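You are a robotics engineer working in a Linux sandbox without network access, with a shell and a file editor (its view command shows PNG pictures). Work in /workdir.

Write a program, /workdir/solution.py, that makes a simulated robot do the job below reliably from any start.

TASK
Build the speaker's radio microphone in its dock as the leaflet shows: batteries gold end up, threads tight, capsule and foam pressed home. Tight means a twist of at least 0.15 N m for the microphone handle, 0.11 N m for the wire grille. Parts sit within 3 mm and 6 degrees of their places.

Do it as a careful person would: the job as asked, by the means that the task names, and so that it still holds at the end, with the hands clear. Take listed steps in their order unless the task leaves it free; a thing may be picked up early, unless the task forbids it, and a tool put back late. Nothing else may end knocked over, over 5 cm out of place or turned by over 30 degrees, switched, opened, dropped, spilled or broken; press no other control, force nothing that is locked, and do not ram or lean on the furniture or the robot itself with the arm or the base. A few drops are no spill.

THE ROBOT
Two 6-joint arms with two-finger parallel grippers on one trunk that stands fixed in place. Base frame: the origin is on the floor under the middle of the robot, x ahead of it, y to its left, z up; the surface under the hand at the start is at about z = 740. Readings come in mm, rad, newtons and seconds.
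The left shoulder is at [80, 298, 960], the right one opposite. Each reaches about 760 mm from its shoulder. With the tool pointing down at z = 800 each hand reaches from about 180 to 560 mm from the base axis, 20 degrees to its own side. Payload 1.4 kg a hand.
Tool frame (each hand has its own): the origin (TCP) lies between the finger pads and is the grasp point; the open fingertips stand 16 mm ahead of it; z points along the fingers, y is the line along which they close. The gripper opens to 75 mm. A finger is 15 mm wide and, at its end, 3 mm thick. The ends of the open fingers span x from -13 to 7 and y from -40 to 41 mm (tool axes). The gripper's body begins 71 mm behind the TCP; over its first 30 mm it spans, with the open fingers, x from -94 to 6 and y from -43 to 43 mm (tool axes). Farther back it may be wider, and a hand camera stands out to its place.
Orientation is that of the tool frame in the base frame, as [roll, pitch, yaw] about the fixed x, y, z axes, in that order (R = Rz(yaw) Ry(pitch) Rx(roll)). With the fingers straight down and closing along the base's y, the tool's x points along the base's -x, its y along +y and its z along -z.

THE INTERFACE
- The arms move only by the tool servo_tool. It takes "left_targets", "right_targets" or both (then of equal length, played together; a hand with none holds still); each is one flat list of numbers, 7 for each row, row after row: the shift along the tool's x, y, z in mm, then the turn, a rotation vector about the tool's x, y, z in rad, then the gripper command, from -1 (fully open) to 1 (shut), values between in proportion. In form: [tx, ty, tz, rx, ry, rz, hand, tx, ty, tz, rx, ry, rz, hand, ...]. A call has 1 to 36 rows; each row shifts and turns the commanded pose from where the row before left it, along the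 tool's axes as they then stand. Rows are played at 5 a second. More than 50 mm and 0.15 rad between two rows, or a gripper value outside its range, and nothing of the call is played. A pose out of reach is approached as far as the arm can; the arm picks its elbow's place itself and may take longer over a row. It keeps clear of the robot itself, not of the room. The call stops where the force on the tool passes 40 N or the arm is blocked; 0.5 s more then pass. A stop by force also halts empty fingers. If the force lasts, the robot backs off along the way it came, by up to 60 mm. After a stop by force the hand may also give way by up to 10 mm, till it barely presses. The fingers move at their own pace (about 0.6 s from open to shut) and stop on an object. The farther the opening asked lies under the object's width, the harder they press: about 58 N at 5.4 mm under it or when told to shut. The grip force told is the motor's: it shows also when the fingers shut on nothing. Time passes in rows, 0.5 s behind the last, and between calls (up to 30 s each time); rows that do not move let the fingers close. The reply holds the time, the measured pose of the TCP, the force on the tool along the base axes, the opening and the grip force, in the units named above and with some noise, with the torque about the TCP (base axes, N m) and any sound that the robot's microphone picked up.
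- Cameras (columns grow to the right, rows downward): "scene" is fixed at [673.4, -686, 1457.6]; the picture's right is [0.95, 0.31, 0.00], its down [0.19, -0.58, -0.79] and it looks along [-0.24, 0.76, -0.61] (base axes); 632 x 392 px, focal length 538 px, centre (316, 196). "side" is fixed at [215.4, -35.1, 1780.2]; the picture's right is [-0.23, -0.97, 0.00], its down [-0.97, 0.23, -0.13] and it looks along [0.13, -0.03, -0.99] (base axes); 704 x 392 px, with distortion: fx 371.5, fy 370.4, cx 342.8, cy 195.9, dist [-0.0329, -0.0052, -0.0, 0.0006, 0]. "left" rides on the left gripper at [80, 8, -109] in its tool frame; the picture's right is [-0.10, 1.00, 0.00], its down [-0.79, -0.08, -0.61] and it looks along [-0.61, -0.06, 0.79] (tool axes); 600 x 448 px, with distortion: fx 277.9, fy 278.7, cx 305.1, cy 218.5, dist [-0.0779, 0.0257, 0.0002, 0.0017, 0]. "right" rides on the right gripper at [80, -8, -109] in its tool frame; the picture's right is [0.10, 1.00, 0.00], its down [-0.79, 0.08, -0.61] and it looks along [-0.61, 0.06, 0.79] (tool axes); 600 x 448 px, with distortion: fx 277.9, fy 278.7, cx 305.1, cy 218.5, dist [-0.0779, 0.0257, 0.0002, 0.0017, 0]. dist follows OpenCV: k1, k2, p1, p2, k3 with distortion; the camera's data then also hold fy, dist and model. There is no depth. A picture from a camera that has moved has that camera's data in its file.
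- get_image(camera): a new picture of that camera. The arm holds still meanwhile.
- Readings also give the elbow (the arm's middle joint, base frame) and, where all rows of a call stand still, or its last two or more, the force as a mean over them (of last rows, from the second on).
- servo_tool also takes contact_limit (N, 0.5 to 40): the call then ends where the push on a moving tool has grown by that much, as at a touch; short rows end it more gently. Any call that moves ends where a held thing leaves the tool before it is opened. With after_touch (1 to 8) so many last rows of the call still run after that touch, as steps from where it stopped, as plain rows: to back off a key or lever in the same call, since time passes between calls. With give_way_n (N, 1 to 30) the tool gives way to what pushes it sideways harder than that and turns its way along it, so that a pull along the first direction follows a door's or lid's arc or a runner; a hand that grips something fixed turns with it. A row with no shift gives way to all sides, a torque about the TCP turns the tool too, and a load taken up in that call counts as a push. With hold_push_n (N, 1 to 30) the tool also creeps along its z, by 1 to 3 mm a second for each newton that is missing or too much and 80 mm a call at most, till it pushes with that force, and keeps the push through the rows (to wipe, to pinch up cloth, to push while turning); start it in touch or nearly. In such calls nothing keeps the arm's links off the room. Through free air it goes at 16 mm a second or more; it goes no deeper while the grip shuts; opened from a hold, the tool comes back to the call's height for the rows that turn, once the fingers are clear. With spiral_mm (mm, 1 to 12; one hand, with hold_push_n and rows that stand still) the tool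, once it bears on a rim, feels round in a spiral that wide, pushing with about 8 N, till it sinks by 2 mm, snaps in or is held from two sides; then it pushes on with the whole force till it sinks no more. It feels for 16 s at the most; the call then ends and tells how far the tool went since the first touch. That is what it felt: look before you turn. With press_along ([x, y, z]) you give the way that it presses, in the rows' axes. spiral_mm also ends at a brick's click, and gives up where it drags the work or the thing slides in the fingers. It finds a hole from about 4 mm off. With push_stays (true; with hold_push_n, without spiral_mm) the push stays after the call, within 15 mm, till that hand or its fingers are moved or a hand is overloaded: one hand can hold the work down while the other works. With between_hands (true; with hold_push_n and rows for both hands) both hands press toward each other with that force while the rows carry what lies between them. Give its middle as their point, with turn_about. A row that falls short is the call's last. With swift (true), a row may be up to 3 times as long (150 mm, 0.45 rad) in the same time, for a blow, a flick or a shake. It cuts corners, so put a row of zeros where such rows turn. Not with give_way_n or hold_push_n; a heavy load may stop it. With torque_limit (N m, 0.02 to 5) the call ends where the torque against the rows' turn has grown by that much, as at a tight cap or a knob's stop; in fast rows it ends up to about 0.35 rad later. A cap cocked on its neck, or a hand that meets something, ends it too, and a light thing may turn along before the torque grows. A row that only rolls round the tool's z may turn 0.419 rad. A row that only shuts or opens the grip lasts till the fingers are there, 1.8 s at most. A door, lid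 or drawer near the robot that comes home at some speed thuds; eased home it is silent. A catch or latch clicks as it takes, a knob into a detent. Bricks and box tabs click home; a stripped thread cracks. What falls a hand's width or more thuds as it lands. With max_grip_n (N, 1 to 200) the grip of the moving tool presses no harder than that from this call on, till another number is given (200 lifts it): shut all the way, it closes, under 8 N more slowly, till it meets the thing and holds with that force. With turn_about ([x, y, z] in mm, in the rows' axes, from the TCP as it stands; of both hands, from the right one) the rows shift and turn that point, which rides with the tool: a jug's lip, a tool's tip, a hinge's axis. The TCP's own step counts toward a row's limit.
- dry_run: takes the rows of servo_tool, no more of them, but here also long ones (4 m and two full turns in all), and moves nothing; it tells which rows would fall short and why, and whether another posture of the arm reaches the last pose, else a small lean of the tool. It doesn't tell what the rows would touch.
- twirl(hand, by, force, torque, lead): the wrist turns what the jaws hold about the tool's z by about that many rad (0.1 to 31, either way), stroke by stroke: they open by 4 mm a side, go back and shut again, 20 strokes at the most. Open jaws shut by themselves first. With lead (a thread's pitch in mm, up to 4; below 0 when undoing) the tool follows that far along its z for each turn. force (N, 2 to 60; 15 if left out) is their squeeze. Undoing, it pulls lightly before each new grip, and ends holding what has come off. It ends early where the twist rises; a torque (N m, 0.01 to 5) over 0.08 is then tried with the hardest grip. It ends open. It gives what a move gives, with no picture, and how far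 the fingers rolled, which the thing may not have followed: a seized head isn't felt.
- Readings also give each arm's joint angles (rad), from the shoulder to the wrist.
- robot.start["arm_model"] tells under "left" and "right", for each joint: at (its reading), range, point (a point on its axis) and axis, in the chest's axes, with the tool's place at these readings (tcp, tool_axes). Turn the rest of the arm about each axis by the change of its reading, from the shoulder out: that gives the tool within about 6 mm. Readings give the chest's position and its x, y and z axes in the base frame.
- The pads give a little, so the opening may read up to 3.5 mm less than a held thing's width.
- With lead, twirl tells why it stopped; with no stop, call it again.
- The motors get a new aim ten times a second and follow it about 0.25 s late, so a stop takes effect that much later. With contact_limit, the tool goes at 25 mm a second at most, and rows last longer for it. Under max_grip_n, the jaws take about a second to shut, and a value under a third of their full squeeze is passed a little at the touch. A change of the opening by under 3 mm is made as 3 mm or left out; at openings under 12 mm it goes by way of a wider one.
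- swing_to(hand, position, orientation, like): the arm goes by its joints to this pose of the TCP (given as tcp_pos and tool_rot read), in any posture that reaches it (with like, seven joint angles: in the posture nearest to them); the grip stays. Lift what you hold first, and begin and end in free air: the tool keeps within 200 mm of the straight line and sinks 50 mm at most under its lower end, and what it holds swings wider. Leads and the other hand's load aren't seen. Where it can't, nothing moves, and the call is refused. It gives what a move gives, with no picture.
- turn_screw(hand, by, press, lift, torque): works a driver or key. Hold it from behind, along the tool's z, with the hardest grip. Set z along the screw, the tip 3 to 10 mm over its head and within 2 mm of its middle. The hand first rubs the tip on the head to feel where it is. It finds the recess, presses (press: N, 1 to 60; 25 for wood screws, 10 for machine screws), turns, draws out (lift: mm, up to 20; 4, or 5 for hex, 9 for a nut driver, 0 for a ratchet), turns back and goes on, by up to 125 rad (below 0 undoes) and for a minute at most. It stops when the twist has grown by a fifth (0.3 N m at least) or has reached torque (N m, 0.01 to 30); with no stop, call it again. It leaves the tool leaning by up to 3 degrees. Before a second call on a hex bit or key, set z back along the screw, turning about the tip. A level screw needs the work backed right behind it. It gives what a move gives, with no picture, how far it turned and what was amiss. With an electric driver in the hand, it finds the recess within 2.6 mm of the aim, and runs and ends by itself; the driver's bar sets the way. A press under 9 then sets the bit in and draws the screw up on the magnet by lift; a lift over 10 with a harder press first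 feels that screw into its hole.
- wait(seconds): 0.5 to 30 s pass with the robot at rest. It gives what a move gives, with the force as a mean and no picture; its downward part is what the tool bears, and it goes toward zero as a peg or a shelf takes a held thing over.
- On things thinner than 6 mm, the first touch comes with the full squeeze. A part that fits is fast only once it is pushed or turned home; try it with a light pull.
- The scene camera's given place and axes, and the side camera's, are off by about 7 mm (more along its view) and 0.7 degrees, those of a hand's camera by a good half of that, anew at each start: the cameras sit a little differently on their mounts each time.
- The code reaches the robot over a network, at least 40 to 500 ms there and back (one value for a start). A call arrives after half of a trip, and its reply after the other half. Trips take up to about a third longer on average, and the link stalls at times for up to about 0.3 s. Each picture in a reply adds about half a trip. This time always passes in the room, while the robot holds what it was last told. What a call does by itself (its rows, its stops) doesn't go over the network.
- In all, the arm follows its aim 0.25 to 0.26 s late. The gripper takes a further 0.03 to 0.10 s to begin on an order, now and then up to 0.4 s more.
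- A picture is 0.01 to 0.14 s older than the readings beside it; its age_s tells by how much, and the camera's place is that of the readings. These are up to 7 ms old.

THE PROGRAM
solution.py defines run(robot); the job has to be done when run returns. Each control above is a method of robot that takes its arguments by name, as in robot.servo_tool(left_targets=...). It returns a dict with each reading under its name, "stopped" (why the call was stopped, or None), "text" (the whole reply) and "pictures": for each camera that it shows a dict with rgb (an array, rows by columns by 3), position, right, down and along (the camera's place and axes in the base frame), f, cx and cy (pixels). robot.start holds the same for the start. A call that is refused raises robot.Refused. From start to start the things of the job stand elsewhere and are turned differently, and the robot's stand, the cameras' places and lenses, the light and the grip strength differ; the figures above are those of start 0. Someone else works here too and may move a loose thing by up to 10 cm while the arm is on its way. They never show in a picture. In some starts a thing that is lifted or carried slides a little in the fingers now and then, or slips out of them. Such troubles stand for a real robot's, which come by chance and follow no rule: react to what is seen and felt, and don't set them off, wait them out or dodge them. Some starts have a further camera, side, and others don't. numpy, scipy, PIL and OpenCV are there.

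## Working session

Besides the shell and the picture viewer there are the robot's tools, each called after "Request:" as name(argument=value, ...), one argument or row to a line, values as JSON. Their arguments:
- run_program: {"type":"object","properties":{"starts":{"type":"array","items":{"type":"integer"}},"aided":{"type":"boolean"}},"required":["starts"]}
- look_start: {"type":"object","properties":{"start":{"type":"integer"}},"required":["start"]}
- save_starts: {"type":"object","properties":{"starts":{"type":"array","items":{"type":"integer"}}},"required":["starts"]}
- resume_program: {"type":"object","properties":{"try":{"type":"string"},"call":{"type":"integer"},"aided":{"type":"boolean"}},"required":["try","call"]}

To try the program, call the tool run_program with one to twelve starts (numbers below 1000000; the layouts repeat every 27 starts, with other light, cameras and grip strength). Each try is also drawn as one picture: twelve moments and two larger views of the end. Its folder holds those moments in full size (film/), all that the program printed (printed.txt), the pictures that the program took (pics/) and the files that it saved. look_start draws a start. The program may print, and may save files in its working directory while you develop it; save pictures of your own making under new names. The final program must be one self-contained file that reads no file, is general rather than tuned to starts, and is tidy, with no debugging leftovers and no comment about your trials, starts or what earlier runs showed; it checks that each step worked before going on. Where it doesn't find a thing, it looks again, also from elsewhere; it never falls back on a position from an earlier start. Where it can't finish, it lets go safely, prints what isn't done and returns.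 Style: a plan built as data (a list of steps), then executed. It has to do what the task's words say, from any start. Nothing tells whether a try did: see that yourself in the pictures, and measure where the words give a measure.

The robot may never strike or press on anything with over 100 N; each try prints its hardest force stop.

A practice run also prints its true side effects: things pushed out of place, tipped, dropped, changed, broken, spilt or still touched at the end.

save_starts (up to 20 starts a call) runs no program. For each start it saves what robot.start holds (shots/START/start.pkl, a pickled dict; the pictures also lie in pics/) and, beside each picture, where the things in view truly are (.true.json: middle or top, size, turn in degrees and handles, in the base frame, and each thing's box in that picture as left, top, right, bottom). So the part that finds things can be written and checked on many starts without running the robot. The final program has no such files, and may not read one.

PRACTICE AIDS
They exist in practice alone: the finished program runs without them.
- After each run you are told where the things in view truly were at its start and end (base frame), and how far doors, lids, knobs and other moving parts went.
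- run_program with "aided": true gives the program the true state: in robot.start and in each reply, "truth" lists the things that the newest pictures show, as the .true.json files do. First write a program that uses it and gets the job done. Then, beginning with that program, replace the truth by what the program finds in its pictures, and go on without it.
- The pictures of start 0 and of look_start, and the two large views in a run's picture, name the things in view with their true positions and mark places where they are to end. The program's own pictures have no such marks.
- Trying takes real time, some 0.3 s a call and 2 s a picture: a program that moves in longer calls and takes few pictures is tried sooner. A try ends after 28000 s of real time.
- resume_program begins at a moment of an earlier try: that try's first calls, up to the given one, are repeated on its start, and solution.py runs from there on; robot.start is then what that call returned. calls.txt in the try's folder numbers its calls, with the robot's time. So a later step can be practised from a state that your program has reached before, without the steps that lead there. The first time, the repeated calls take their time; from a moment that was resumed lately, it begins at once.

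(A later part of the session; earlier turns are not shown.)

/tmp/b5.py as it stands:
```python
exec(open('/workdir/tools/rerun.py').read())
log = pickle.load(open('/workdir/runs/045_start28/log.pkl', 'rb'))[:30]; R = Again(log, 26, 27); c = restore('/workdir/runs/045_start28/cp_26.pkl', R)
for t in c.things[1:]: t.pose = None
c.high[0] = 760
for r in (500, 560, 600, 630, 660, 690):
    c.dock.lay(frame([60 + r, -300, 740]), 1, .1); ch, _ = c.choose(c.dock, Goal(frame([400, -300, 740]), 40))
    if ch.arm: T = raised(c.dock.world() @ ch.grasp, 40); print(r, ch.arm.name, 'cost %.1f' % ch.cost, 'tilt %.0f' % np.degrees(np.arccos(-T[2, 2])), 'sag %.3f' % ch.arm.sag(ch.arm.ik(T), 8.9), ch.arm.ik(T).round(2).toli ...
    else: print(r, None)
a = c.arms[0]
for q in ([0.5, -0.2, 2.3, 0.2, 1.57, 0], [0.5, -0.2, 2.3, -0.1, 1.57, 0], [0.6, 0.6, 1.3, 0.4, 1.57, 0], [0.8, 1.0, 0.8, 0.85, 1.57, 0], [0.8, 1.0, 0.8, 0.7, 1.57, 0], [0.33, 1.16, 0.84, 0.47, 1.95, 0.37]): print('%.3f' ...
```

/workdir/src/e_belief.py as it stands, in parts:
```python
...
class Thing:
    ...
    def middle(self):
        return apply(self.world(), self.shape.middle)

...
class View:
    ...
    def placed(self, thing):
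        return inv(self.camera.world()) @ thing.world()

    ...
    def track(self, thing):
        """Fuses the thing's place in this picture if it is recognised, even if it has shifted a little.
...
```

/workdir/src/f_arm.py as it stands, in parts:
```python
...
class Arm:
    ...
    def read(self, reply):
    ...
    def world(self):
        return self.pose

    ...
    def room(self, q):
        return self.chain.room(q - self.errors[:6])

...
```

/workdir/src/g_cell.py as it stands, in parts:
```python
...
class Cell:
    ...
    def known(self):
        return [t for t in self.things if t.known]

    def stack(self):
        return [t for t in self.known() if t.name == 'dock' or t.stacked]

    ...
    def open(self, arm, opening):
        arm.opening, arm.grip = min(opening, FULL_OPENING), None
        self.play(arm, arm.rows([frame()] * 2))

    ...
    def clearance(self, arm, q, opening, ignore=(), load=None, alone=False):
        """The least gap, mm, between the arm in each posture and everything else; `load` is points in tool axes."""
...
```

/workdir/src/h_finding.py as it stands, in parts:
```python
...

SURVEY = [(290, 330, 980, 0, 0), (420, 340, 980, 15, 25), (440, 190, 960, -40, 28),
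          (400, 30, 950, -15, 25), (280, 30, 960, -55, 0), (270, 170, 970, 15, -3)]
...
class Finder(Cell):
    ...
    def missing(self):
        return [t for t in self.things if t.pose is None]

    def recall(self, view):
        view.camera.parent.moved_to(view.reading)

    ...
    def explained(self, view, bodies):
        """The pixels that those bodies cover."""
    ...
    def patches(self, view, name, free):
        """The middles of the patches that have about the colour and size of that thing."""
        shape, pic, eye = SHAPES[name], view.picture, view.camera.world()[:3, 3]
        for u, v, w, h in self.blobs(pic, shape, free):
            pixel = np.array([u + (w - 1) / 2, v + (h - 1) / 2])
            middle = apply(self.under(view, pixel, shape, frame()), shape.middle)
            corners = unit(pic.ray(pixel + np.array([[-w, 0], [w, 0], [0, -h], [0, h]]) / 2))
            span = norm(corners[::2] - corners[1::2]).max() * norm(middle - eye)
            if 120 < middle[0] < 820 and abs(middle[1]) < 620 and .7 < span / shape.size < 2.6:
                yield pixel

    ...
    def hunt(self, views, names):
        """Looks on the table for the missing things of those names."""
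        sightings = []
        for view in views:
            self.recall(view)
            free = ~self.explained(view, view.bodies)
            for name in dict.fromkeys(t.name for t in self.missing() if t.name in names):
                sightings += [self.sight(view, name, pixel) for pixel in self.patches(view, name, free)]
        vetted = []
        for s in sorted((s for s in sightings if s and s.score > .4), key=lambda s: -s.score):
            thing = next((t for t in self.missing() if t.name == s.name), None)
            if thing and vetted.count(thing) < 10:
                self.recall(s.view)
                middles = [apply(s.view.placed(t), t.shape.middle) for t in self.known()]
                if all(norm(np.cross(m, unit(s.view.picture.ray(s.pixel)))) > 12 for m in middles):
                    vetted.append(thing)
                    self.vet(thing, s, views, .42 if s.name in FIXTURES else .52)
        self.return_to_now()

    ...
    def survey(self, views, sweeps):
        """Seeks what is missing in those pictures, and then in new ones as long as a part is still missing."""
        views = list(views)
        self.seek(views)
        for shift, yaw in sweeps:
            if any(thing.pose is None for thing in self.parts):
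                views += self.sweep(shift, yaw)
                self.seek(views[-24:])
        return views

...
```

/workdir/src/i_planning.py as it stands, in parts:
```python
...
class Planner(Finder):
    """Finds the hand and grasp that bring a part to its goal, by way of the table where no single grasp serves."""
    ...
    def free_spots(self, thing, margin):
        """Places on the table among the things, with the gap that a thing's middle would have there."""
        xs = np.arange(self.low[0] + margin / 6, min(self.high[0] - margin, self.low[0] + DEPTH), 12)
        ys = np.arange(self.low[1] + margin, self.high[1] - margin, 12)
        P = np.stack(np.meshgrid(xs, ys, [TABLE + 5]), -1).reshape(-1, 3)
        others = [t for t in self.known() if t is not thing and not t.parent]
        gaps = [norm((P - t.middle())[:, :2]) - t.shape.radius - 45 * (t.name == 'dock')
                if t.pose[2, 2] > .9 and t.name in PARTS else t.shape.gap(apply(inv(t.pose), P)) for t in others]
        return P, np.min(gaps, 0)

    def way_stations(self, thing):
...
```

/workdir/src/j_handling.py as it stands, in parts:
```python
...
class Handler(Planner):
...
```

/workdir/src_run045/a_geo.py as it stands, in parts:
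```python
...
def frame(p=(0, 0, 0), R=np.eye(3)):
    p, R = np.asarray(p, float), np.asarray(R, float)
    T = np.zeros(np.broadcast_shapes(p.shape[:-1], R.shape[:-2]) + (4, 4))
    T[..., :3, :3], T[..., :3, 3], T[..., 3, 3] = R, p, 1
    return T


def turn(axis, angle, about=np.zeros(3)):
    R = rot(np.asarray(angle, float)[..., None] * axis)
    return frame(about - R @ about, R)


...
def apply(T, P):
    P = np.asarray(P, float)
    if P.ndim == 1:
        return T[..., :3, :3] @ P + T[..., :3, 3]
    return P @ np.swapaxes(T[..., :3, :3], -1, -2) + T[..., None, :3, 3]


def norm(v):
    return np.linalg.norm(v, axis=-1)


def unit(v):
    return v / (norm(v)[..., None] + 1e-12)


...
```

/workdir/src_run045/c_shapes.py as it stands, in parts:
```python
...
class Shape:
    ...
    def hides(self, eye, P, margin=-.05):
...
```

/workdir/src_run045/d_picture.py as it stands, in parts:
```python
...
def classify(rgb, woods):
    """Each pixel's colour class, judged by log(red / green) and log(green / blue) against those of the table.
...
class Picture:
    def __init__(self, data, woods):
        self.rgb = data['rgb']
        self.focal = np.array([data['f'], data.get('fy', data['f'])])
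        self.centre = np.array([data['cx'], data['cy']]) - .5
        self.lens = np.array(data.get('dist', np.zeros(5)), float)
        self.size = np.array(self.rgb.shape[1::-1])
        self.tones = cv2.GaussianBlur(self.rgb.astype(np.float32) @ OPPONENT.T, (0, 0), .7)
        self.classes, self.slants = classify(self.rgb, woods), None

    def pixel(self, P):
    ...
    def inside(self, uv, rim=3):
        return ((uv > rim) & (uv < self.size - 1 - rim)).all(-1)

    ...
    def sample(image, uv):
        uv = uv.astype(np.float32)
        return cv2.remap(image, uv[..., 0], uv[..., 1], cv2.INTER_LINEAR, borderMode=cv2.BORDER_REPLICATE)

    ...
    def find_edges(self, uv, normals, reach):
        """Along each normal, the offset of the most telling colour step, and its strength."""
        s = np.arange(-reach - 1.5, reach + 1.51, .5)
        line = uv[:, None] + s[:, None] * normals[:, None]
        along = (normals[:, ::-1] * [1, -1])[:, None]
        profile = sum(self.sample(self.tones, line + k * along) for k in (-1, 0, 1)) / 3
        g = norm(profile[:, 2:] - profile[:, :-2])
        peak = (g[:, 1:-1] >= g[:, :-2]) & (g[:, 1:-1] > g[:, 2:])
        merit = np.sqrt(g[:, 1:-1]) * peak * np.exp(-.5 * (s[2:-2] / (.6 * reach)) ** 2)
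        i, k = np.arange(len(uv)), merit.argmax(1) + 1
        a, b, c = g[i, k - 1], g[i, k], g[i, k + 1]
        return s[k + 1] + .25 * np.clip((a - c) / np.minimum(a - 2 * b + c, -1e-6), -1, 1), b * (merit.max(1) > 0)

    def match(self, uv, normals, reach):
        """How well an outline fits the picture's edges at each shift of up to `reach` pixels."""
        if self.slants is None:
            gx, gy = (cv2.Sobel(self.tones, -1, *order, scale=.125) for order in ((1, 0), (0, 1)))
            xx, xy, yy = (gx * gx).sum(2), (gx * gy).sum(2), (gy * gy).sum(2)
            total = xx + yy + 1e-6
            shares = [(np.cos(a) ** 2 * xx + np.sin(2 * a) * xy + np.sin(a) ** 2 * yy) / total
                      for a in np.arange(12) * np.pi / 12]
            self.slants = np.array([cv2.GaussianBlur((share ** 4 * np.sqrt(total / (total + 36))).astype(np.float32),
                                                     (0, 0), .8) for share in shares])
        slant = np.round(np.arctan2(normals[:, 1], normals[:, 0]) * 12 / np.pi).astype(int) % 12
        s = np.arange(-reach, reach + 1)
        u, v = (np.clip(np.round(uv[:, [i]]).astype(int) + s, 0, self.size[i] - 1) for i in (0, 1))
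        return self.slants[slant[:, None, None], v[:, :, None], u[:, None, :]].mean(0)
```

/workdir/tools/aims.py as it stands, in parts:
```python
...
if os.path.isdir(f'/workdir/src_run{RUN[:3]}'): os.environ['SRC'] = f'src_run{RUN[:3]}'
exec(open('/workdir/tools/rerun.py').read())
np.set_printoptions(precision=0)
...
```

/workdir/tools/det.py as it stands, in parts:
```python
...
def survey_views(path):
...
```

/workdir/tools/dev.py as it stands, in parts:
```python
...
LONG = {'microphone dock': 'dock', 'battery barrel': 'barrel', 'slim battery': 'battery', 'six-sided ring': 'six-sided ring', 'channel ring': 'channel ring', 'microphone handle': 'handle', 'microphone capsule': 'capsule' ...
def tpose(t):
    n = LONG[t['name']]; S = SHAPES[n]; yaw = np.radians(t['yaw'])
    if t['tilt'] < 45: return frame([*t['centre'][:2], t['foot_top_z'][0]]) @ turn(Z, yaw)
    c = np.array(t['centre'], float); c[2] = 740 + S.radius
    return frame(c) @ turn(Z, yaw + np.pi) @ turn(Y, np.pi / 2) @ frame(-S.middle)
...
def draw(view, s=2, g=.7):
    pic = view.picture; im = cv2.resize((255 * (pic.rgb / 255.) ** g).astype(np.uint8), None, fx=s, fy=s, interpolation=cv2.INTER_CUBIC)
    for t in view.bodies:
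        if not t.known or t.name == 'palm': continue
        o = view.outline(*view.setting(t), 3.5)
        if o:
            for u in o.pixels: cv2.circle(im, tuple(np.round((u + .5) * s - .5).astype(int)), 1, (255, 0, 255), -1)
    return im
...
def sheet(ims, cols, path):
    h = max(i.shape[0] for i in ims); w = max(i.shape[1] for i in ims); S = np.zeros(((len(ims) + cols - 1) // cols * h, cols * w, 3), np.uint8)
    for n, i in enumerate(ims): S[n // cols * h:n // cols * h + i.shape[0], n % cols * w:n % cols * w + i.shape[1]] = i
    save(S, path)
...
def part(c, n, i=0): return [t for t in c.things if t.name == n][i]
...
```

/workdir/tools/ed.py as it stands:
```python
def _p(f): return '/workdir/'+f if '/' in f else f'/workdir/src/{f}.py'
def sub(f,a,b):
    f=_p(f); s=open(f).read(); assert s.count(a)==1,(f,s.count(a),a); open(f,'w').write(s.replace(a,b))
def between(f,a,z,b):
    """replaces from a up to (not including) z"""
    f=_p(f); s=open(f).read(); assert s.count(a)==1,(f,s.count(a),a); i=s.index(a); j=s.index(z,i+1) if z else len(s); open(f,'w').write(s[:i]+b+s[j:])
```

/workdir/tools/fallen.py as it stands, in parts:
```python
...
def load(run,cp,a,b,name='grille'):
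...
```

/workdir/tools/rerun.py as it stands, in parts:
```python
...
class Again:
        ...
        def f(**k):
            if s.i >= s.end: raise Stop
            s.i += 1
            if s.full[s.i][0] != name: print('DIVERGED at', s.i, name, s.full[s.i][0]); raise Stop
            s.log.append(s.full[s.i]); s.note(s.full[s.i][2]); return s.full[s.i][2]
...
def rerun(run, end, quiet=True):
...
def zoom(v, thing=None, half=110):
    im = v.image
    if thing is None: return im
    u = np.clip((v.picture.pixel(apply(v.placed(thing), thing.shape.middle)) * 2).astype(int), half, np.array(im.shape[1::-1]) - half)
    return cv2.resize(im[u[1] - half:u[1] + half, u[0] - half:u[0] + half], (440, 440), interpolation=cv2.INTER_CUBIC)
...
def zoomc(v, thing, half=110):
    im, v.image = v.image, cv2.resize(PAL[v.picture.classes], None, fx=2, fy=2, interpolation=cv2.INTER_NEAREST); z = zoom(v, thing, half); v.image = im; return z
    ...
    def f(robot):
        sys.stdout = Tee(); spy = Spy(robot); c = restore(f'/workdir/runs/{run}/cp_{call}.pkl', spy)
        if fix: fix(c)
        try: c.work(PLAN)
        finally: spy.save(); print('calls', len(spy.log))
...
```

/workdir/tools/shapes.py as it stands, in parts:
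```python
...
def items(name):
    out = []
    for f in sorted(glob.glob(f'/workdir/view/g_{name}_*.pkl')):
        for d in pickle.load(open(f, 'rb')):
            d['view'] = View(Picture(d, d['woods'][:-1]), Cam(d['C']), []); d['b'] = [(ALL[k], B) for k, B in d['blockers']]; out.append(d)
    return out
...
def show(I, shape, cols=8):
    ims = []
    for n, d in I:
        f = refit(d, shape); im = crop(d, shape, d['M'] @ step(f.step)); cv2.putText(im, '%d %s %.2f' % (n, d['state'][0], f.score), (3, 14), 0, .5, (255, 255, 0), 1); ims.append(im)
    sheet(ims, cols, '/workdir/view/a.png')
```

```bash
cd /workdir && python3 - <<'E'
exec(open('tools/ed.py').read())
sub('i_planning', "        return P, np.min(gaps, 0)\n", "        return P, np.min([np.full(len(P), 500), *gaps], 0)\n")
E
python3 /tmp/b5.py
cat > /tmp/b6.py <<'E'
exec(open('/workdir/tools/det.py').read().split("if __name__")[0])
for path in sys.argv[1:]:
    c, views, truth = survey_views('runs/' + path); t0 = time.process_time(); vets = []
    if not truth: continue
    vet = c.vet
    def spy(thing, s, views, *a): vet(thing, s, views, *a); vets.append(thing.name[:3] + '!' * (not thing.known))
    c.vet = spy
    for _ in range(2): c.hunt(views, set(SHAPES))
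    errs = {}
    for t in c.known():
        T = min((tpose(x) for x in truth if LONG.get(x['name']) == t.name), key=lambda T: norm(apply(T, t.shape.middle) - t.middle()))
        errs[t] = t.middle() - apply(T, t.shape.middle), (inv(T) @ t.world())[2, 2]
    med = np.median([e for e, _ in errs.values()], 0)
    print(path, '%.0fs' % (time.process_time() - t0), [v for v in vets if '!' in v], 'BAD', [(t.name, e - med, round(z, 2)) for t, (e, z) in errs.items() if norm(e - med) > 8 or z < .99], 'MISSING', [t.name for t in c.missing()], flush=True)
E
timeout 500 python3 /tmp/b6.py 045_start19 037_start14 037_start11 045_start14 045_start31 043_start27 2>&1 | cut -c1-300
```

```text
500 right cost 0.9 tilt 0 sag 0.121 [-0.09, 1.11, 0.8, 1.23, 1.57, 1.48]
560 right cost 1.5 tilt 15 sag 0.172 [-0.15, 1.22, 0.65, 1.17, 1.33, 1.96]
600 right cost 3.2 tilt 30 sag 0.174 [-0.0, 1.21, 0.64, 0.77, 1.57, -0.0]
630 right cost 13.7 tilt 45 sag 0.222 [-0.09, 1.16, 0.85, 0.45, 1.16, -0.46]
660 right cost 16.5 tilt 45 sag 0.234 [-0.04, 1.28, 0.62, 0.48, 1.36, -0.22]
690 None
0.215
0.271
0.239
0.164
0.202
0.217
045_start19 66s [] BAD [] MISSING []
037_start14 72s ['han!', 'han!', 'han!', 'han!', 'han!', 'han!', 'han!', 'han!', 'han!', 'han!', 'han!', 'han!', 'han!', 'han!', 'han!', 'han!', 'han!', 'han!', 'han!', 'han!'] BAD [] MISSING ['handle']
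037_start11 65s ['bat!', 'bat!'] BAD [] MISSING ['battery', 'battery']
045_start14 70s ['han!', 'han!', 'han!', 'han!', 'han!', 'han!', 'han!', 'han!', 'han!', 'han!', 'han!', 'han!', 'han!', 'han!', 'han!', 'han!', 'han!', 'han!', 'han!', 'han!'] BAD [] MISSING ['handle']
045_start31 72s ['bat!', 'bat!', 'cel!', 'bat!', 'bat!'] BAD [] MISSING ['battery', 'cell holder']
043_start27 93s ['gri!', 'gri!', 'han!', 'gri!', 'gri!', 'han!', 'gri!', 'gri!', 'gri!', 'gri!', 'gri!', 'gri!', 'han!', 'han!', 'han!', 'han!', 'han!', 'han!', 'han!', 'han!', 'gri!', 'gri!', 'gri!', 'gri!', 'gri!', 'gri!', 'gri!', 'gri!', 'gri!', 'gri!'] BAD [] MISSING ['grille']
```

```bash
cd /workdir && cat > tools/missed.py <<'E'
# crops of the survey views round a part's true place: RUN,name[,index] ...
exec(open('/workdir/tools/rerun.py').read()); exec(open('/workdir/tools/det.py').read().split("if __name__")[0].split('\n', 2)[2])
PAL = np.array([(0, 0, 0), (120, 100, 70), (200, 200, 220), (255, 255, 0), (0, 200, 0), (150, 50, 0),(0,0,0)], np.uint8)
rows = []
for a in sys.argv[1:]:
    run, name, *k = a.split(','); c, views, truth = survey_views('runs/' + run)
    c.hunt(views, set(SHAPES) - {name}); g = part(c, name)
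    T = lambda n: list({tuple(np.round(x['centre'], -1)): tpose(x) for x in truth if LONG.get(x['name']) == n}.values())
    off = np.median([t.middle() - apply(T(t.name)[0], t.shape.middle) for t in c.known() if t.name != 'battery'], 0)
    g.lay(frame(off * [1, 1, 0]) @ T(name)[int(k[0]) if k else 0], 3, .1); zs = []
    for v in views:
        c.recall(v); P = apply(v.placed(g), g.shape.middle)
        if P[2] > 50 and v.picture.inside(v.picture.pixel(P), 0):
            v.track(g); u = v.picture.pixel(P); p = g.pose; g.pose = None
            near = min([norm(x - u) for x in c.patches(v, name, ~c.explained(v, v.bodies))] + [99]); g.pose = p
            v.image = draw(v); f = v.seen[g]; zs.append((norm(P), v, '%d:%s p%d' % (norm(P), f and '%.2f/%.1f' % (f.score, f.share), near)))
    zs = sorted(zs, key=lambda z: z[0])[:8]; print(a, g.middle(), [z[2] for z in zs]); ims = [[], []]
    for _, v, _ in zs: c.recall(v); ims[0].append(cv2.resize(zoom(v, g, 100), (200, 200))); ims[1].append(cv2.resize(zoomc(v, g, 100), (200, 200)))
    pad = [np.zeros((200, 200, 3), np.uint8)] * (8 - len(zs)); rows += ims[0] + pad + ims[1] + pad
sheet(rows, 8, 'view/a.png')
E
rm -f view/a.png; timeout 560 python3 tools/missed.py 045_start14,handle 037_start11,battery 043_start27,grille 2>&1 | cut -c1-300
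```

```text
045_start14,handle [256.  200.6 759.1] ['333:0.55/1.0 p4', '360:0.41/1.0 p2', '431:0.51/0.3 p99']
037_start11,battery [299.5 236.  765. ] ['350:0.66/1.0 p99', '356:0.68/1.0 p99', '464:None p34', '571:0.82/1.0 p99']
043_start27,grille [298.3  52.3 766. ] ['313:0.48/1.0 p0', '351:0.37/1.0 p3', '356:0.62/1.0 p2', '412:0.53/1.0 p6', '431:0.36/1.0 p5', '437:0.57/1.0 p4', '529:0.49/1.0 p5']
```

View /workdir/view/a.png

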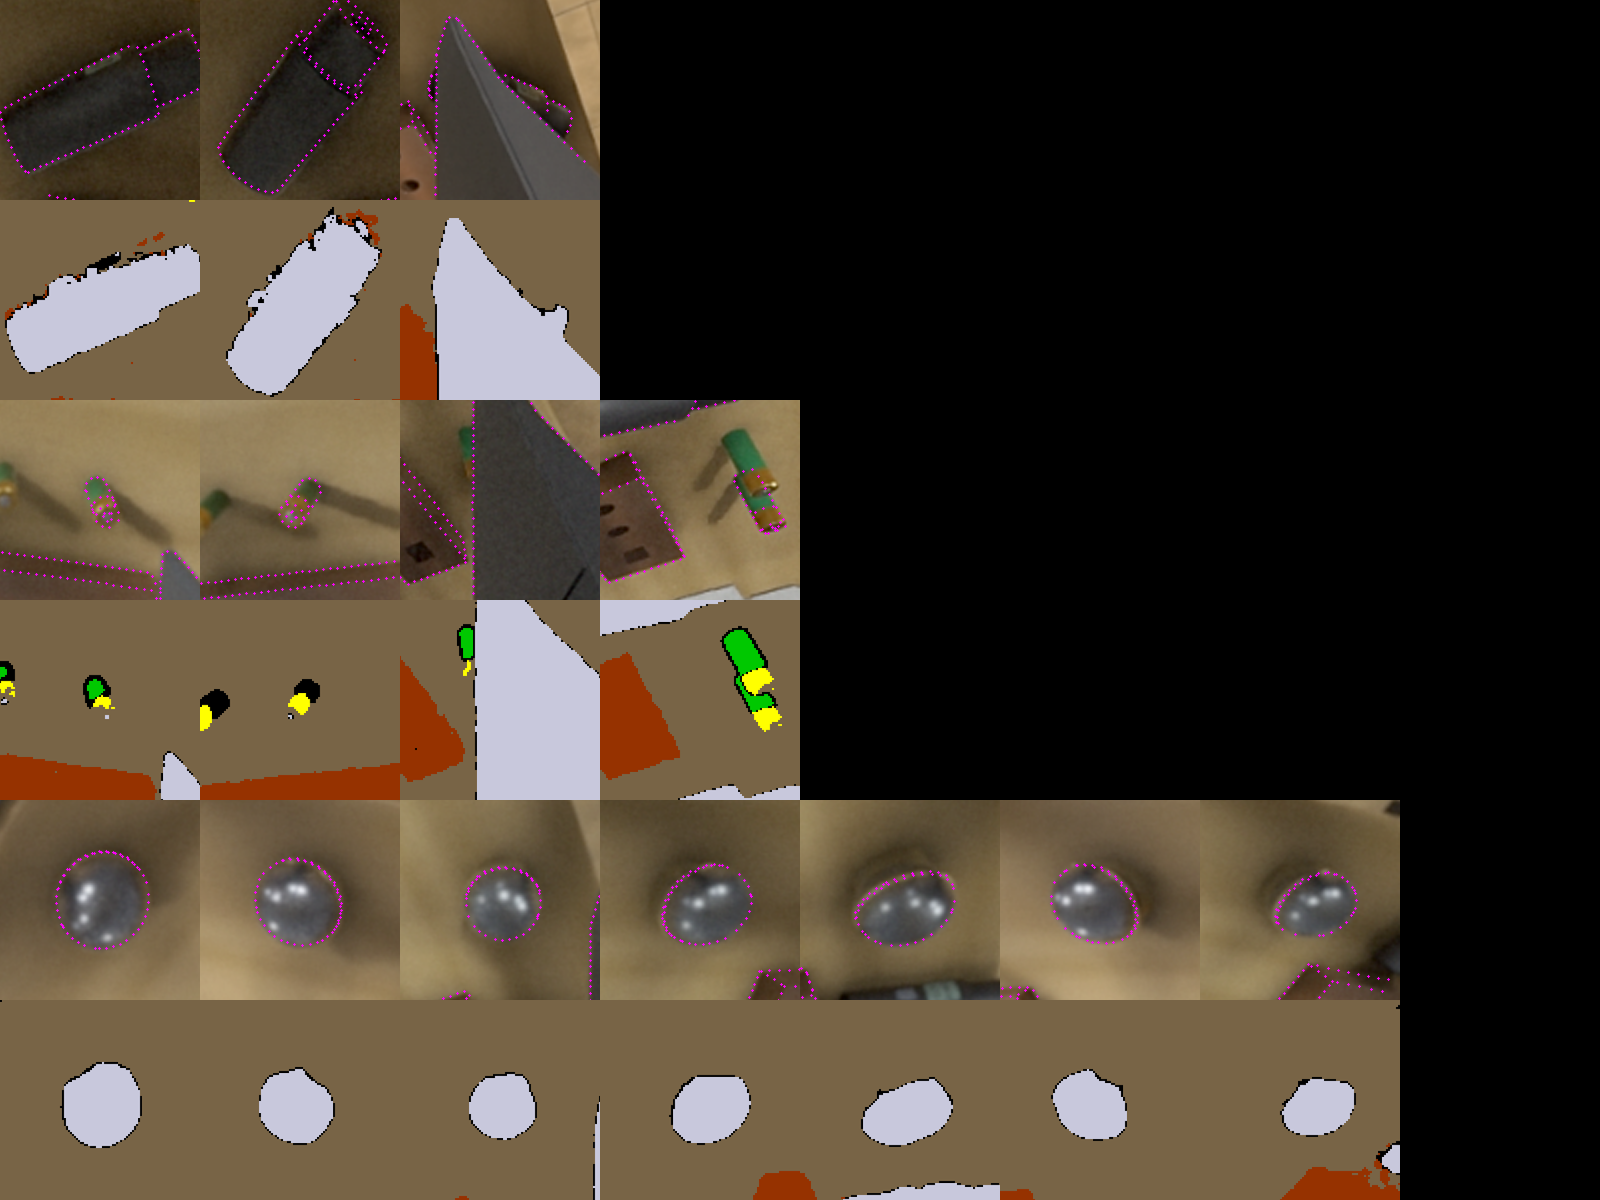

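```bash
cd /workdir && cat > /tmp/b7.py <<'E'
exec(open('/workdir/tools/det.py').read().split("if __name__")[0])
res = {}
for path in sys.argv[1:]:
    c, views, truth = survey_views('runs/' + path)
    c.hunt(views, set(SHAPES))
    T = lambda n: list({tuple(np.round(x['centre'], -1)): tpose(x) for x in truth if LONG.get(x['name']) == n}.values())
    off = np.median([t.middle() - apply(T(t.name)[0], t.shape.middle) for t in c.known() if t.name != 'battery'], 0)
    for t in c.missing():
        if t.name != 'battery' and T(t.name):
            t.lay(frame(off * [1, 1, 0]) @ T(t.name)[0], 3, .1)
            for v in views: c.recall(v); v.track(t)
    for g in (1, .6, .35):
        for v in views:
            c.recall(v); p = v.picture; rgb = p.rgb.astype(np.float32)
            p.tones = cv2.GaussianBlur((108 / g * ((rgb + 8) / 108) ** g) @ OPPONENT.T, (0, 0), .7); p.slants = None
            for t in c.known():
                f = v.fit(t)
                if f and f.count > 20 and f.share > .5:
                    res.setdefault((t.name, g, 0), []).append(f.score)
                    pose = t.pose; t.pose = frame(8 * unit(np.r_[np.random.RandomState(1).randn(2), 0])) @ pose; f = v.fit(t); t.pose = pose
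                    if f: res.setdefault((t.name, g, 1), []).append(f.score)
for n in SHAPES:
    print('%-15s' % n, ' | '.join('g%.2f true %s off %s' % (g, np.percentile(res[n, g, 0], [10, 50]).round(2).tolist(), np.percentile(res[n, g, 1], [50, 90]).round(2).tolist()) for g in (1, .6, .35)))
E
timeout 570 python3 /tmp/b7.py 045_start14 043_start27 045_start31 045_start11 038_start18
```

```text
dock            g1.00 true [0.62, 0.69] off [0.32, 0.69] | g0.60 true [0.66, 0.73] off [0.34, 0.76] | g0.35 true [0.66, 0.74] off [0.34, 0.77]
barrel          g1.00 true [0.57, 0.68] off [0.27, 0.76] | g0.60 true [0.6, 0.71] off [0.28, 0.8] | g0.35 true [0.56, 0.72] off [0.27, 0.8]
battery         g1.00 true [0.64, 0.77] off [0.38, 0.87] | g0.60 true [0.7, 0.81] off [0.4, 0.88] | g0.35 true [0.65, 0.81] off [0.29, 0.87]
handle          g1.00 true [0.48, 0.62] off [0.54, 0.77] | g0.60 true [0.59, 0.7] off [0.6, 0.83] | g0.35 true [0.63, 0.7] off [0.61, 0.86]
six-sided ring  g1.00 true [0.76, 0.83] off [0.37, 0.85] | g0.60 true [0.83, 0.88] off [0.38, 0.89] | g0.35 true [0.82, 0.9] off [0.38, 0.91]
channel ring    g1.00 true [0.63, 0.83] off [0.56, 0.9] | g0.60 true [0.63, 0.81] off [0.59, 0.88] | g0.35 true [0.61, 0.75] off [0.59, 0.85]
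capsule         g1.00 true [0.54, 0.71] off [0.6, 0.79] | g0.60 true [0.64, 0.75] off [0.58, 0.83] | g0.35 true [0.58, 0.74] off [0.58, 0.86]
grille          g1.00 true [0.41, 0.73] off [0.62, 0.85] | g0.60 true [0.51, 0.73] off [0.63, 0.86] | g0.35 true [0.47, 0.73] off [0.62, 0.88]
foam            g1.00 true [0.75, 0.85] off [0.84, 0.9] | g0.60 true [0.77, 0.92] off [0.87, 0.95] | g0.35 true [0.76, 0.93] off [0.83, 0.96]
cell holder     g1.00 true [0.47, 0.6] off [0.38, 0.59] | g0.60 true [0.6, 0.68] off [0.43, 0.68] | g0.35 true [0.66, 0.74] off [0.48, 0.74]
capsule holder  g1.00 true [0.63, 0.77] off [0.46, 0.75] | g0.60 true [0.66, 0.79] off [0.48, 0.8] | g0.35 true [0.69, 0.8] off [0.5, 0.83]
```

```bash
cd /workdir && cat > /tmp/b8.py <<'E'
exec(open('/workdir/tools/dev.py').read())
st = pickle.load(open('shots/0/start.pkl', 'rb'))
class R: start = st
c = Job(R); pic = Picture(st['pictures']['left'], [])
xs, ys = np.arange(200, 701, 50), np.arange(-400, 401, 50); P = np.stack(np.meshgrid(xs, ys, [760]), -1).reshape(-1, 3).astype(float)
def cover(x, y, z, heading, tilt):
    out = 0
    for arm in c.arms:
        q = arm.ik(frame([x, y * arm.side, z]) @ turn(Z, np.radians(heading) * arm.side) @ turn(Y, -np.radians(tilt)) @ DOWN)
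        if not arm.room(q) > .08 or c.clearance(arm, q[None], 75., alone=True)[0] < 25: return None
        T = arm.fk(q); C = T @ arm.camera.pose; Q = apply(inv(C), P); ok = (Q[:, 2] > .6 * norm(Q[:, :2])) & pic.inside(pic.pixel(Q), 25) & (norm(Q) < 520)
        for b in (*arm.fingers.values(), arm.palm):
            M = inv(T @ b.pose); ok &= ~b.shape.hides(apply(M, C[:3, 3]), apply(M, P), 6)
        out = out + ok
    return out
base = sum(cover(*s) if cover(*s) is not None else 0 for s in SURVEY); print([cover(*s) is not None for s in SURVEY]); print(base.reshape(len(ys), -1).T)
cands = [(x, y, z, h, t) for x in (260, 300, 340, 380) for y in (50, 150, 250, 350, 430) for z in (940, 980) for h in (-110, -90, -70, -50, -25, 0, 25, 50, 70, 90) for t in (-15, 0, 15)]
cov = {s: v for s in cands if (v := cover(*s)) is not None}
for _ in range(2):
    s = min(cov, key=lambda s: (.55 ** (base + cov[s])).sum()); base = base + cov[s]; print(s); print(base.reshape(len(ys), -1).T)
E
timeout 500 python3 /tmp/b8.py
```

```text
[True, True, True, True, True, True]
[[1 1 1 1 2 2 2 2 2 3 2 3 2 1 1 1 1]
 [2 2 2 2 2 2 3 5 4 5 3 2 2 2 2 2 2]
 [2 2 2 2 2 4 6 6 8 6 6 3 2 2 2 2 2]
 [2 2 1 3 4 7 6 7 8 7 6 7 4 3 1 2 2]
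 [0 1 2 4 3 7 7 8 8 8 7 7 3 4 2 1 0]
 [1 3 2 4 4 7 8 7 6 7 8 7 4 4 2 3 1]
 [2 2 4 5 7 8 7 6 4 6 7 8 7 5 4 2 2]
 [2 2 4 6 5 6 5 5 6 6 5 6 5 6 4 2 2]
 [2 2 4 5 4 5 6 6 6 6 6 4 4 5 4 2 2]
 [1 2 3 3 3 4 5 4 4 4 5 4 3 3 3 2 1]
 [1 2 2 3 3 3 1 2 4 2 1 3 3 3 2 2 1]]
(380, 430, 980, -70, 15)
[[2 2 2 2 3 3 2 2 2 3 2 4 3 2 2 2 2]
 [3 3 3 3 3 3 3 5 4 5 3 3 3 3 3 3 3]
 [3 3 3 3 2 4 6 6 8 6 6 3 2 3 3 3 3]
 [3 3 2 4 4 7 6 7 8 7 6 7 4 4 2 3 3]
 [1 2 3 5 4 8 7 8 8 8 7 8 4 5 3 2 1]
 [2 4 3 5 5 8 8 7 6 7 8 8 5 5 3 4 2]
 [3 3 5 6 8 9 7 6 4 6 7 9 8 6 5 3 3]
 [3 3 4 6 6 6 5 5 6 6 5 6 6 6 4 3 3]
 [3 3 5 5 4 5 6 6 6 6 6 4 4 5 5 3 3]
 [2 3 4 4 3 4 5 4 4 4 5 4 3 4 4 3 2]
 [2 3 3 3 3 3 1 2 4 2 1 3 3 3 3 3 2]]
(380, 350, 980, -70, 0)
[[ 2  3  3  3  4  4  3  2  2  3  3  5  4  3  3  3  2]
 [ 3  4  4  4  4  4  3  5  4  5  3  4  4  4  4  4  3]
 [ 4  4  4  4  2  4  6  6  8  6  6  3  2  4  4  4  4]
 [ 4  4  3  5  5  8  6  7  8  7  6  8  5  5  3  4  4]
 [ 2  3  4  6  5  9  8  9  8  9  8  9  5  6  4  3  2]
 [ 3  5  4  6  6  9  9  8  6  8  9  9  6  6  4  5  3]
 [ 4  4  6  6  9 10  8  6  4  6  8 10  9  6  6  4  4]
 [ 4  4  5  6  6  6  6  5  6  6  6  6  6  6  5  4  4]
 [ 4  4  6  5  4  5  6  6  6  6  6  4  4  5  6  4  4]
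 [ 3  4  5  5  3  4  5  4  4  4  5  4  3  5  5  4  3]
 [ 3  4  4  4  3  3  1  2  4  2  1  3  3  4  4  4  3]]
```

```bash
cd /workdir && cat > /tmp/e3.py <<'E'
exec(open('tools/ed.py').read())
sub('d_picture', "        self.classes, self.slants = classify(self.rgb, woods), None", "        self.gain = np.sqrt(130 / (self.tones[..., 0] + 10))\n        self.classes, self.slants = classify(self.rgb, woods), None")
sub('d_picture', '"""Along each normal, the offset of the most telling colour step, and its strength."""', '"""Along each normal, the offset of the most telling colour step, and its strength; it counts more in shade."""')
sub('d_picture', """        return s[k + 1] + .25 * np.clip((a - c) / np.minimum(a - 2 * b + c, -1e-6), -1, 1), b * (merit.max(1) > 0)""",
"""        offset = s[k + 1] + .25 * np.clip((a - c) / np.minimum(a - 2 * b + c, -1e-6), -1, 1)
        return offset, b * (merit.max(1) > 0) * self.sample(self.gain, line)[i, k + 1]""")
sub('d_picture', "cv2.Sobel(self.tones, -1, *order, scale=.125) for order", "cv2.Sobel(self.tones, -1, *order) * self.gain[..., None] / 8 for order")
sub('h_finding', "SURVEY = [(290, 330, 980, 0, 0), (420, 340, 980, 15, 25), (440, 190, 960, -40, 28),", "SURVEY = [(290, 330, 980, 0, 0), (420, 340, 980, 15, 25), (380, 400, 980, -70, 10), (440, 190, 960, -40, 28),")
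sub('h_finding', "views[-24:]", "views[-4 * len(SURVEY):]")
sub('h_finding', "if 120 < middle[0] < 820 and abs(middle[1]) < 620 and .7 < span / shape.size < 2.6:", "fits = .7 * min(shape.size, 2 * shape.radius) < span < 2.6 * shape.size\n            if fits and 120 < middle[0] < 820 and abs(middle[1]) < 620:")
sub('h_finding', ".42 if s.name in FIXTURES else .52", ".45 if s.name in FIXTURES else .52")
E
python3 /tmp/e3.py; cat > /tmp/b9.py <<'E'
exec(open('/workdir/tools/rerun.py').read())
choose, set_down = Planner.choose, Handler.set_down
def P(*a): print(*a, file=sys.__stdout__)
def spy(s, thing, goal=None):
    t0 = time.process_time(); ch, st = choose(s, thing, goal)
    if thing.name == 'barrel' and goal: P(s.n(), 'choose %.1f' % ch.cost, ch.direct, ch.arm and ch.arm.name, '%.1fs' % (time.process_time() - t0), 'stations', [(p[:2, 3].round().tolist(), round(p[2, 2]), round(float(c), 1)) for p, c in sorted(st, key=lambda x: x[1]) if p[2, 2] > .9][:2], [(apply(p, thing.shape.middle)[:2].round().tolist(), round(np.degrees(np.arctan2(p[1, 2], p[0, 2]))), round(float(c), 1)) for p, c in sorted(st, key=lambda x: x[1]) if p[2, 2] < .9][:5])
    return ch, st
Planner.choose = spy
c = rerun('045_start29', 176)
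E
SRC=src_run045 timeout 550 python3 /tmp/b9.py | cut -c1-420; grep -n checkpoint runs/045_start29/out.txt | head -5
```

```text
88 choose 21.2 False left 1.5s stations [([563.0, 253.0], 1, 8.0), ([563.0, 385.0], 1, 8.2)] [([491.0, -203.0], 135, 18.2), ([539.0, 49.0], 90, 18.2), ([539.0, 49.0], 135, 18.2), ([539.0, 49.0], 180, 18.2), ([539.0, 49.0], -135, 18.6)]
88 choose 20.3 False left 1.4s stations [([563.0, 217.0], 1, 8.2), ([563.0, 145.0], 1, 8.2)] [([491.0, -203.0], 135, 18.3), ([539.0, 49.0], 90, 18.3), ([539.0, 49.0], 135, 18.3), ([539.0, 49.0], 180, 18.3), ([563.0, 145.0], 90, 18.3)]
88 choose 21.2 False left 1.3s stations [([563.0, 253.0], 1, 8.0), ([563.0, 385.0], 1, 8.2)] [([491.0, -203.0], 135, 18.2), ([539.0, 49.0], 90, 18.2), ([539.0, 49.0], 135, 18.2), ([539.0, 49.0], 180, 18.2), ([539.0, 49.0], -135, 18.6)]
88 choose 21.2 False left 1.4s stations [([563.0, 253.0], 1, 8.0), ([563.0, 385.0], 1, 8.2)] [([491.0, -203.0], 135, 18.2), ([539.0, 49.0], 90, 18.2), ([539.0, 49.0], 135, 18.2), ([539.0, 49.0], 180, 18.2), ([539.0, 49.0], -135, 18.6)]
114 choose 24.0 False right 1.5s stations [([563.0, 253.0], 1, 8.0), ([563.0, 385.0], 1, 8.1)] [([491.0, -203.0], 135, 18.2), ([563.0, 253.0], 135, 18.2), ([563.0, 253.0], 180, 18.2), ([563.0, 253.0], -135, 18.2), ([563.0, 253.0], 90, 19.3)]
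114 choose 19.6 False right 1.4s stations [([563.0, 385.0], 1, 8.1), ([563.0, 229.0], 1, 8.1)] [([491.0, -203.0], 135, 18.2), ([563.0, 157.0], 90, 18.2), ([563.0, 157.0], 135, 18.2), ([563.0, 157.0], 180, 18.2), ([563.0, 157.0], -135, 18.2)]
114 choose 24.0 False right 1.4s stations [([563.0, 253.0], 1, 8.0), ([563.0, 385.0], 1, 8.1)] [([491.0, -203.0], 135, 18.2), ([563.0, 253.0], 135, 18.2), ([563.0, 253.0], 180, 18.2), ([563.0, 253.0], -135, 18.2), ([563.0, 253.0], 90, 19.3)]
114 choose 24.0 False right 1.4s stations [([563.0, 253.0], 1, 8.0), ([563.0, 385.0], 1, 8.1)] [([491.0, -203.0], 135, 18.2), ([575.0, 1.0], 135, 18.3), ([575.0, 1.0], 180, 18.3), ([491.0, -203.0], 90, 22.9), ([575.0, 1.0], 90, 23.0)]
135 choose 23.7 False right 1.5s stations [([563.0, 253.0], 1, 8.0), ([563.0, 385.0], 1, 8.1)] [([563.0, 253.0], 135, 18.2), ([563.0, 253.0], 180, 18.2), ([563.0, 253.0], -135, 18.2), ([563.0, 253.0], 90, 19.3), ([563.0, 253.0], -90, 23.0)]
135 choose 18.7 False right 1.4s stations [([563.0, 253.0], 1, 8.0), ([563.0, 385.0], 1, 8.1)] [([419.0, -179.0], 90, 18.2), ([419.0, -179.0], 135, 18.2), ([563.0, 253.0], 135, 18.2), ([563.0, 253.0], 180, 18.2), ([563.0, 253.0], -135, 18.2)]
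135 choose 20.1 False right 1.4s stations [([563.0, 253.0], 1, 8.0), ([563.0, 385.0], 1, 8.1)] [([563.0, 253.0], 135, 18.2), ([563.0, 253.0], 180, 18.2), ([563.0, 253.0], -135, 18.2), ([563.0, 253.0], 90, 19.3), ([539.0, -179.0], 135, 19.6)]
135 choose 23.7 False right 1.4s stations [([563.0, 253.0], 1, 8.0), ([563.0, 385.0], 1, 8.1)] [([563.0, 253.0], 135, 18.2), ([563.0, 253.0], 180, 18.2), ([563.0, 253.0], -135, 18.2), ([563.0, 253.0], 90, 19.3), ([563.0, 253.0], -90, 23.0)]
152 choose 24.5 False right 1.5s stations [([563.0, 253.0], 1, 8.0), ([563.0, 385.0], 1, 8.1)] [([563.0, 253.0], 135, 18.2), ([563.0, 253.0], 180, 18.2), ([563.0, 253.0], -135, 18.2), ([563.0, 385.0], 135, 18.2), ([563.0, 385.0], 180, 18.2)]
152 choose 20.5 False right 1.4s stations [([563.0, 253.0], 1, 8.0), ([563.0, 385.0], 1, 8.1)] [([563.0, 253.0], 135, 18.2), ([563.0, 253.0], 180, 18.2), ([563.0, 253.0], -135, 18.2), ([563.0, 253.0], 90, 19.3), ([539.0, -143.0], 135, 20.0)]
152 choose 24.5 False right 1.4s stations [([563.0, 253.0], 1, 8.0), ([563.0, 385.0], 1, 8.1)] [([563.0, 253.0], 135, 18.2), ([563.0, 253.0], 180, 18.2), ([563.0, 253.0], -135, 18.2), ([575.0, 1.0], 135, 18.3), ([575.0, 1.0], 180, 18.3)]
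152 choose 18.7 False right 1.5s stations [([563.0, 253.0], 1, 8.0), ([563.0, 385.0], 1, 8.1)] [([419.0, -179.0], 90, 18.2), ([419.0, -179.0], 135, 18.2), ([563.0, 253.0], 135, 18.2), ([563.0, 253.0], 180, 18.2), ([563.0, 253.0], -135, 18.2)]
172 choose 10.8 False left 1.2s stations [([563.0, 253.0], 1, 8.0), ([563.0, 385.0], 1, 8.1)] [([563.0, 253.0], 135, 18.2), ([563.0, 253.0], 180, 18.2), ([563.0, 253.0], -135, 18.2), ([563.0, 385.0], 135, 18.2), ([563.0, 385.0], 180, 18.2)]
2:== checkpoint 26 at call 26
11:== checkpoint 49 at call 49
24:== checkpoint 88 at call 88
55:== checkpoint 185 at call 185
65:== checkpoint 205 at call 205
```

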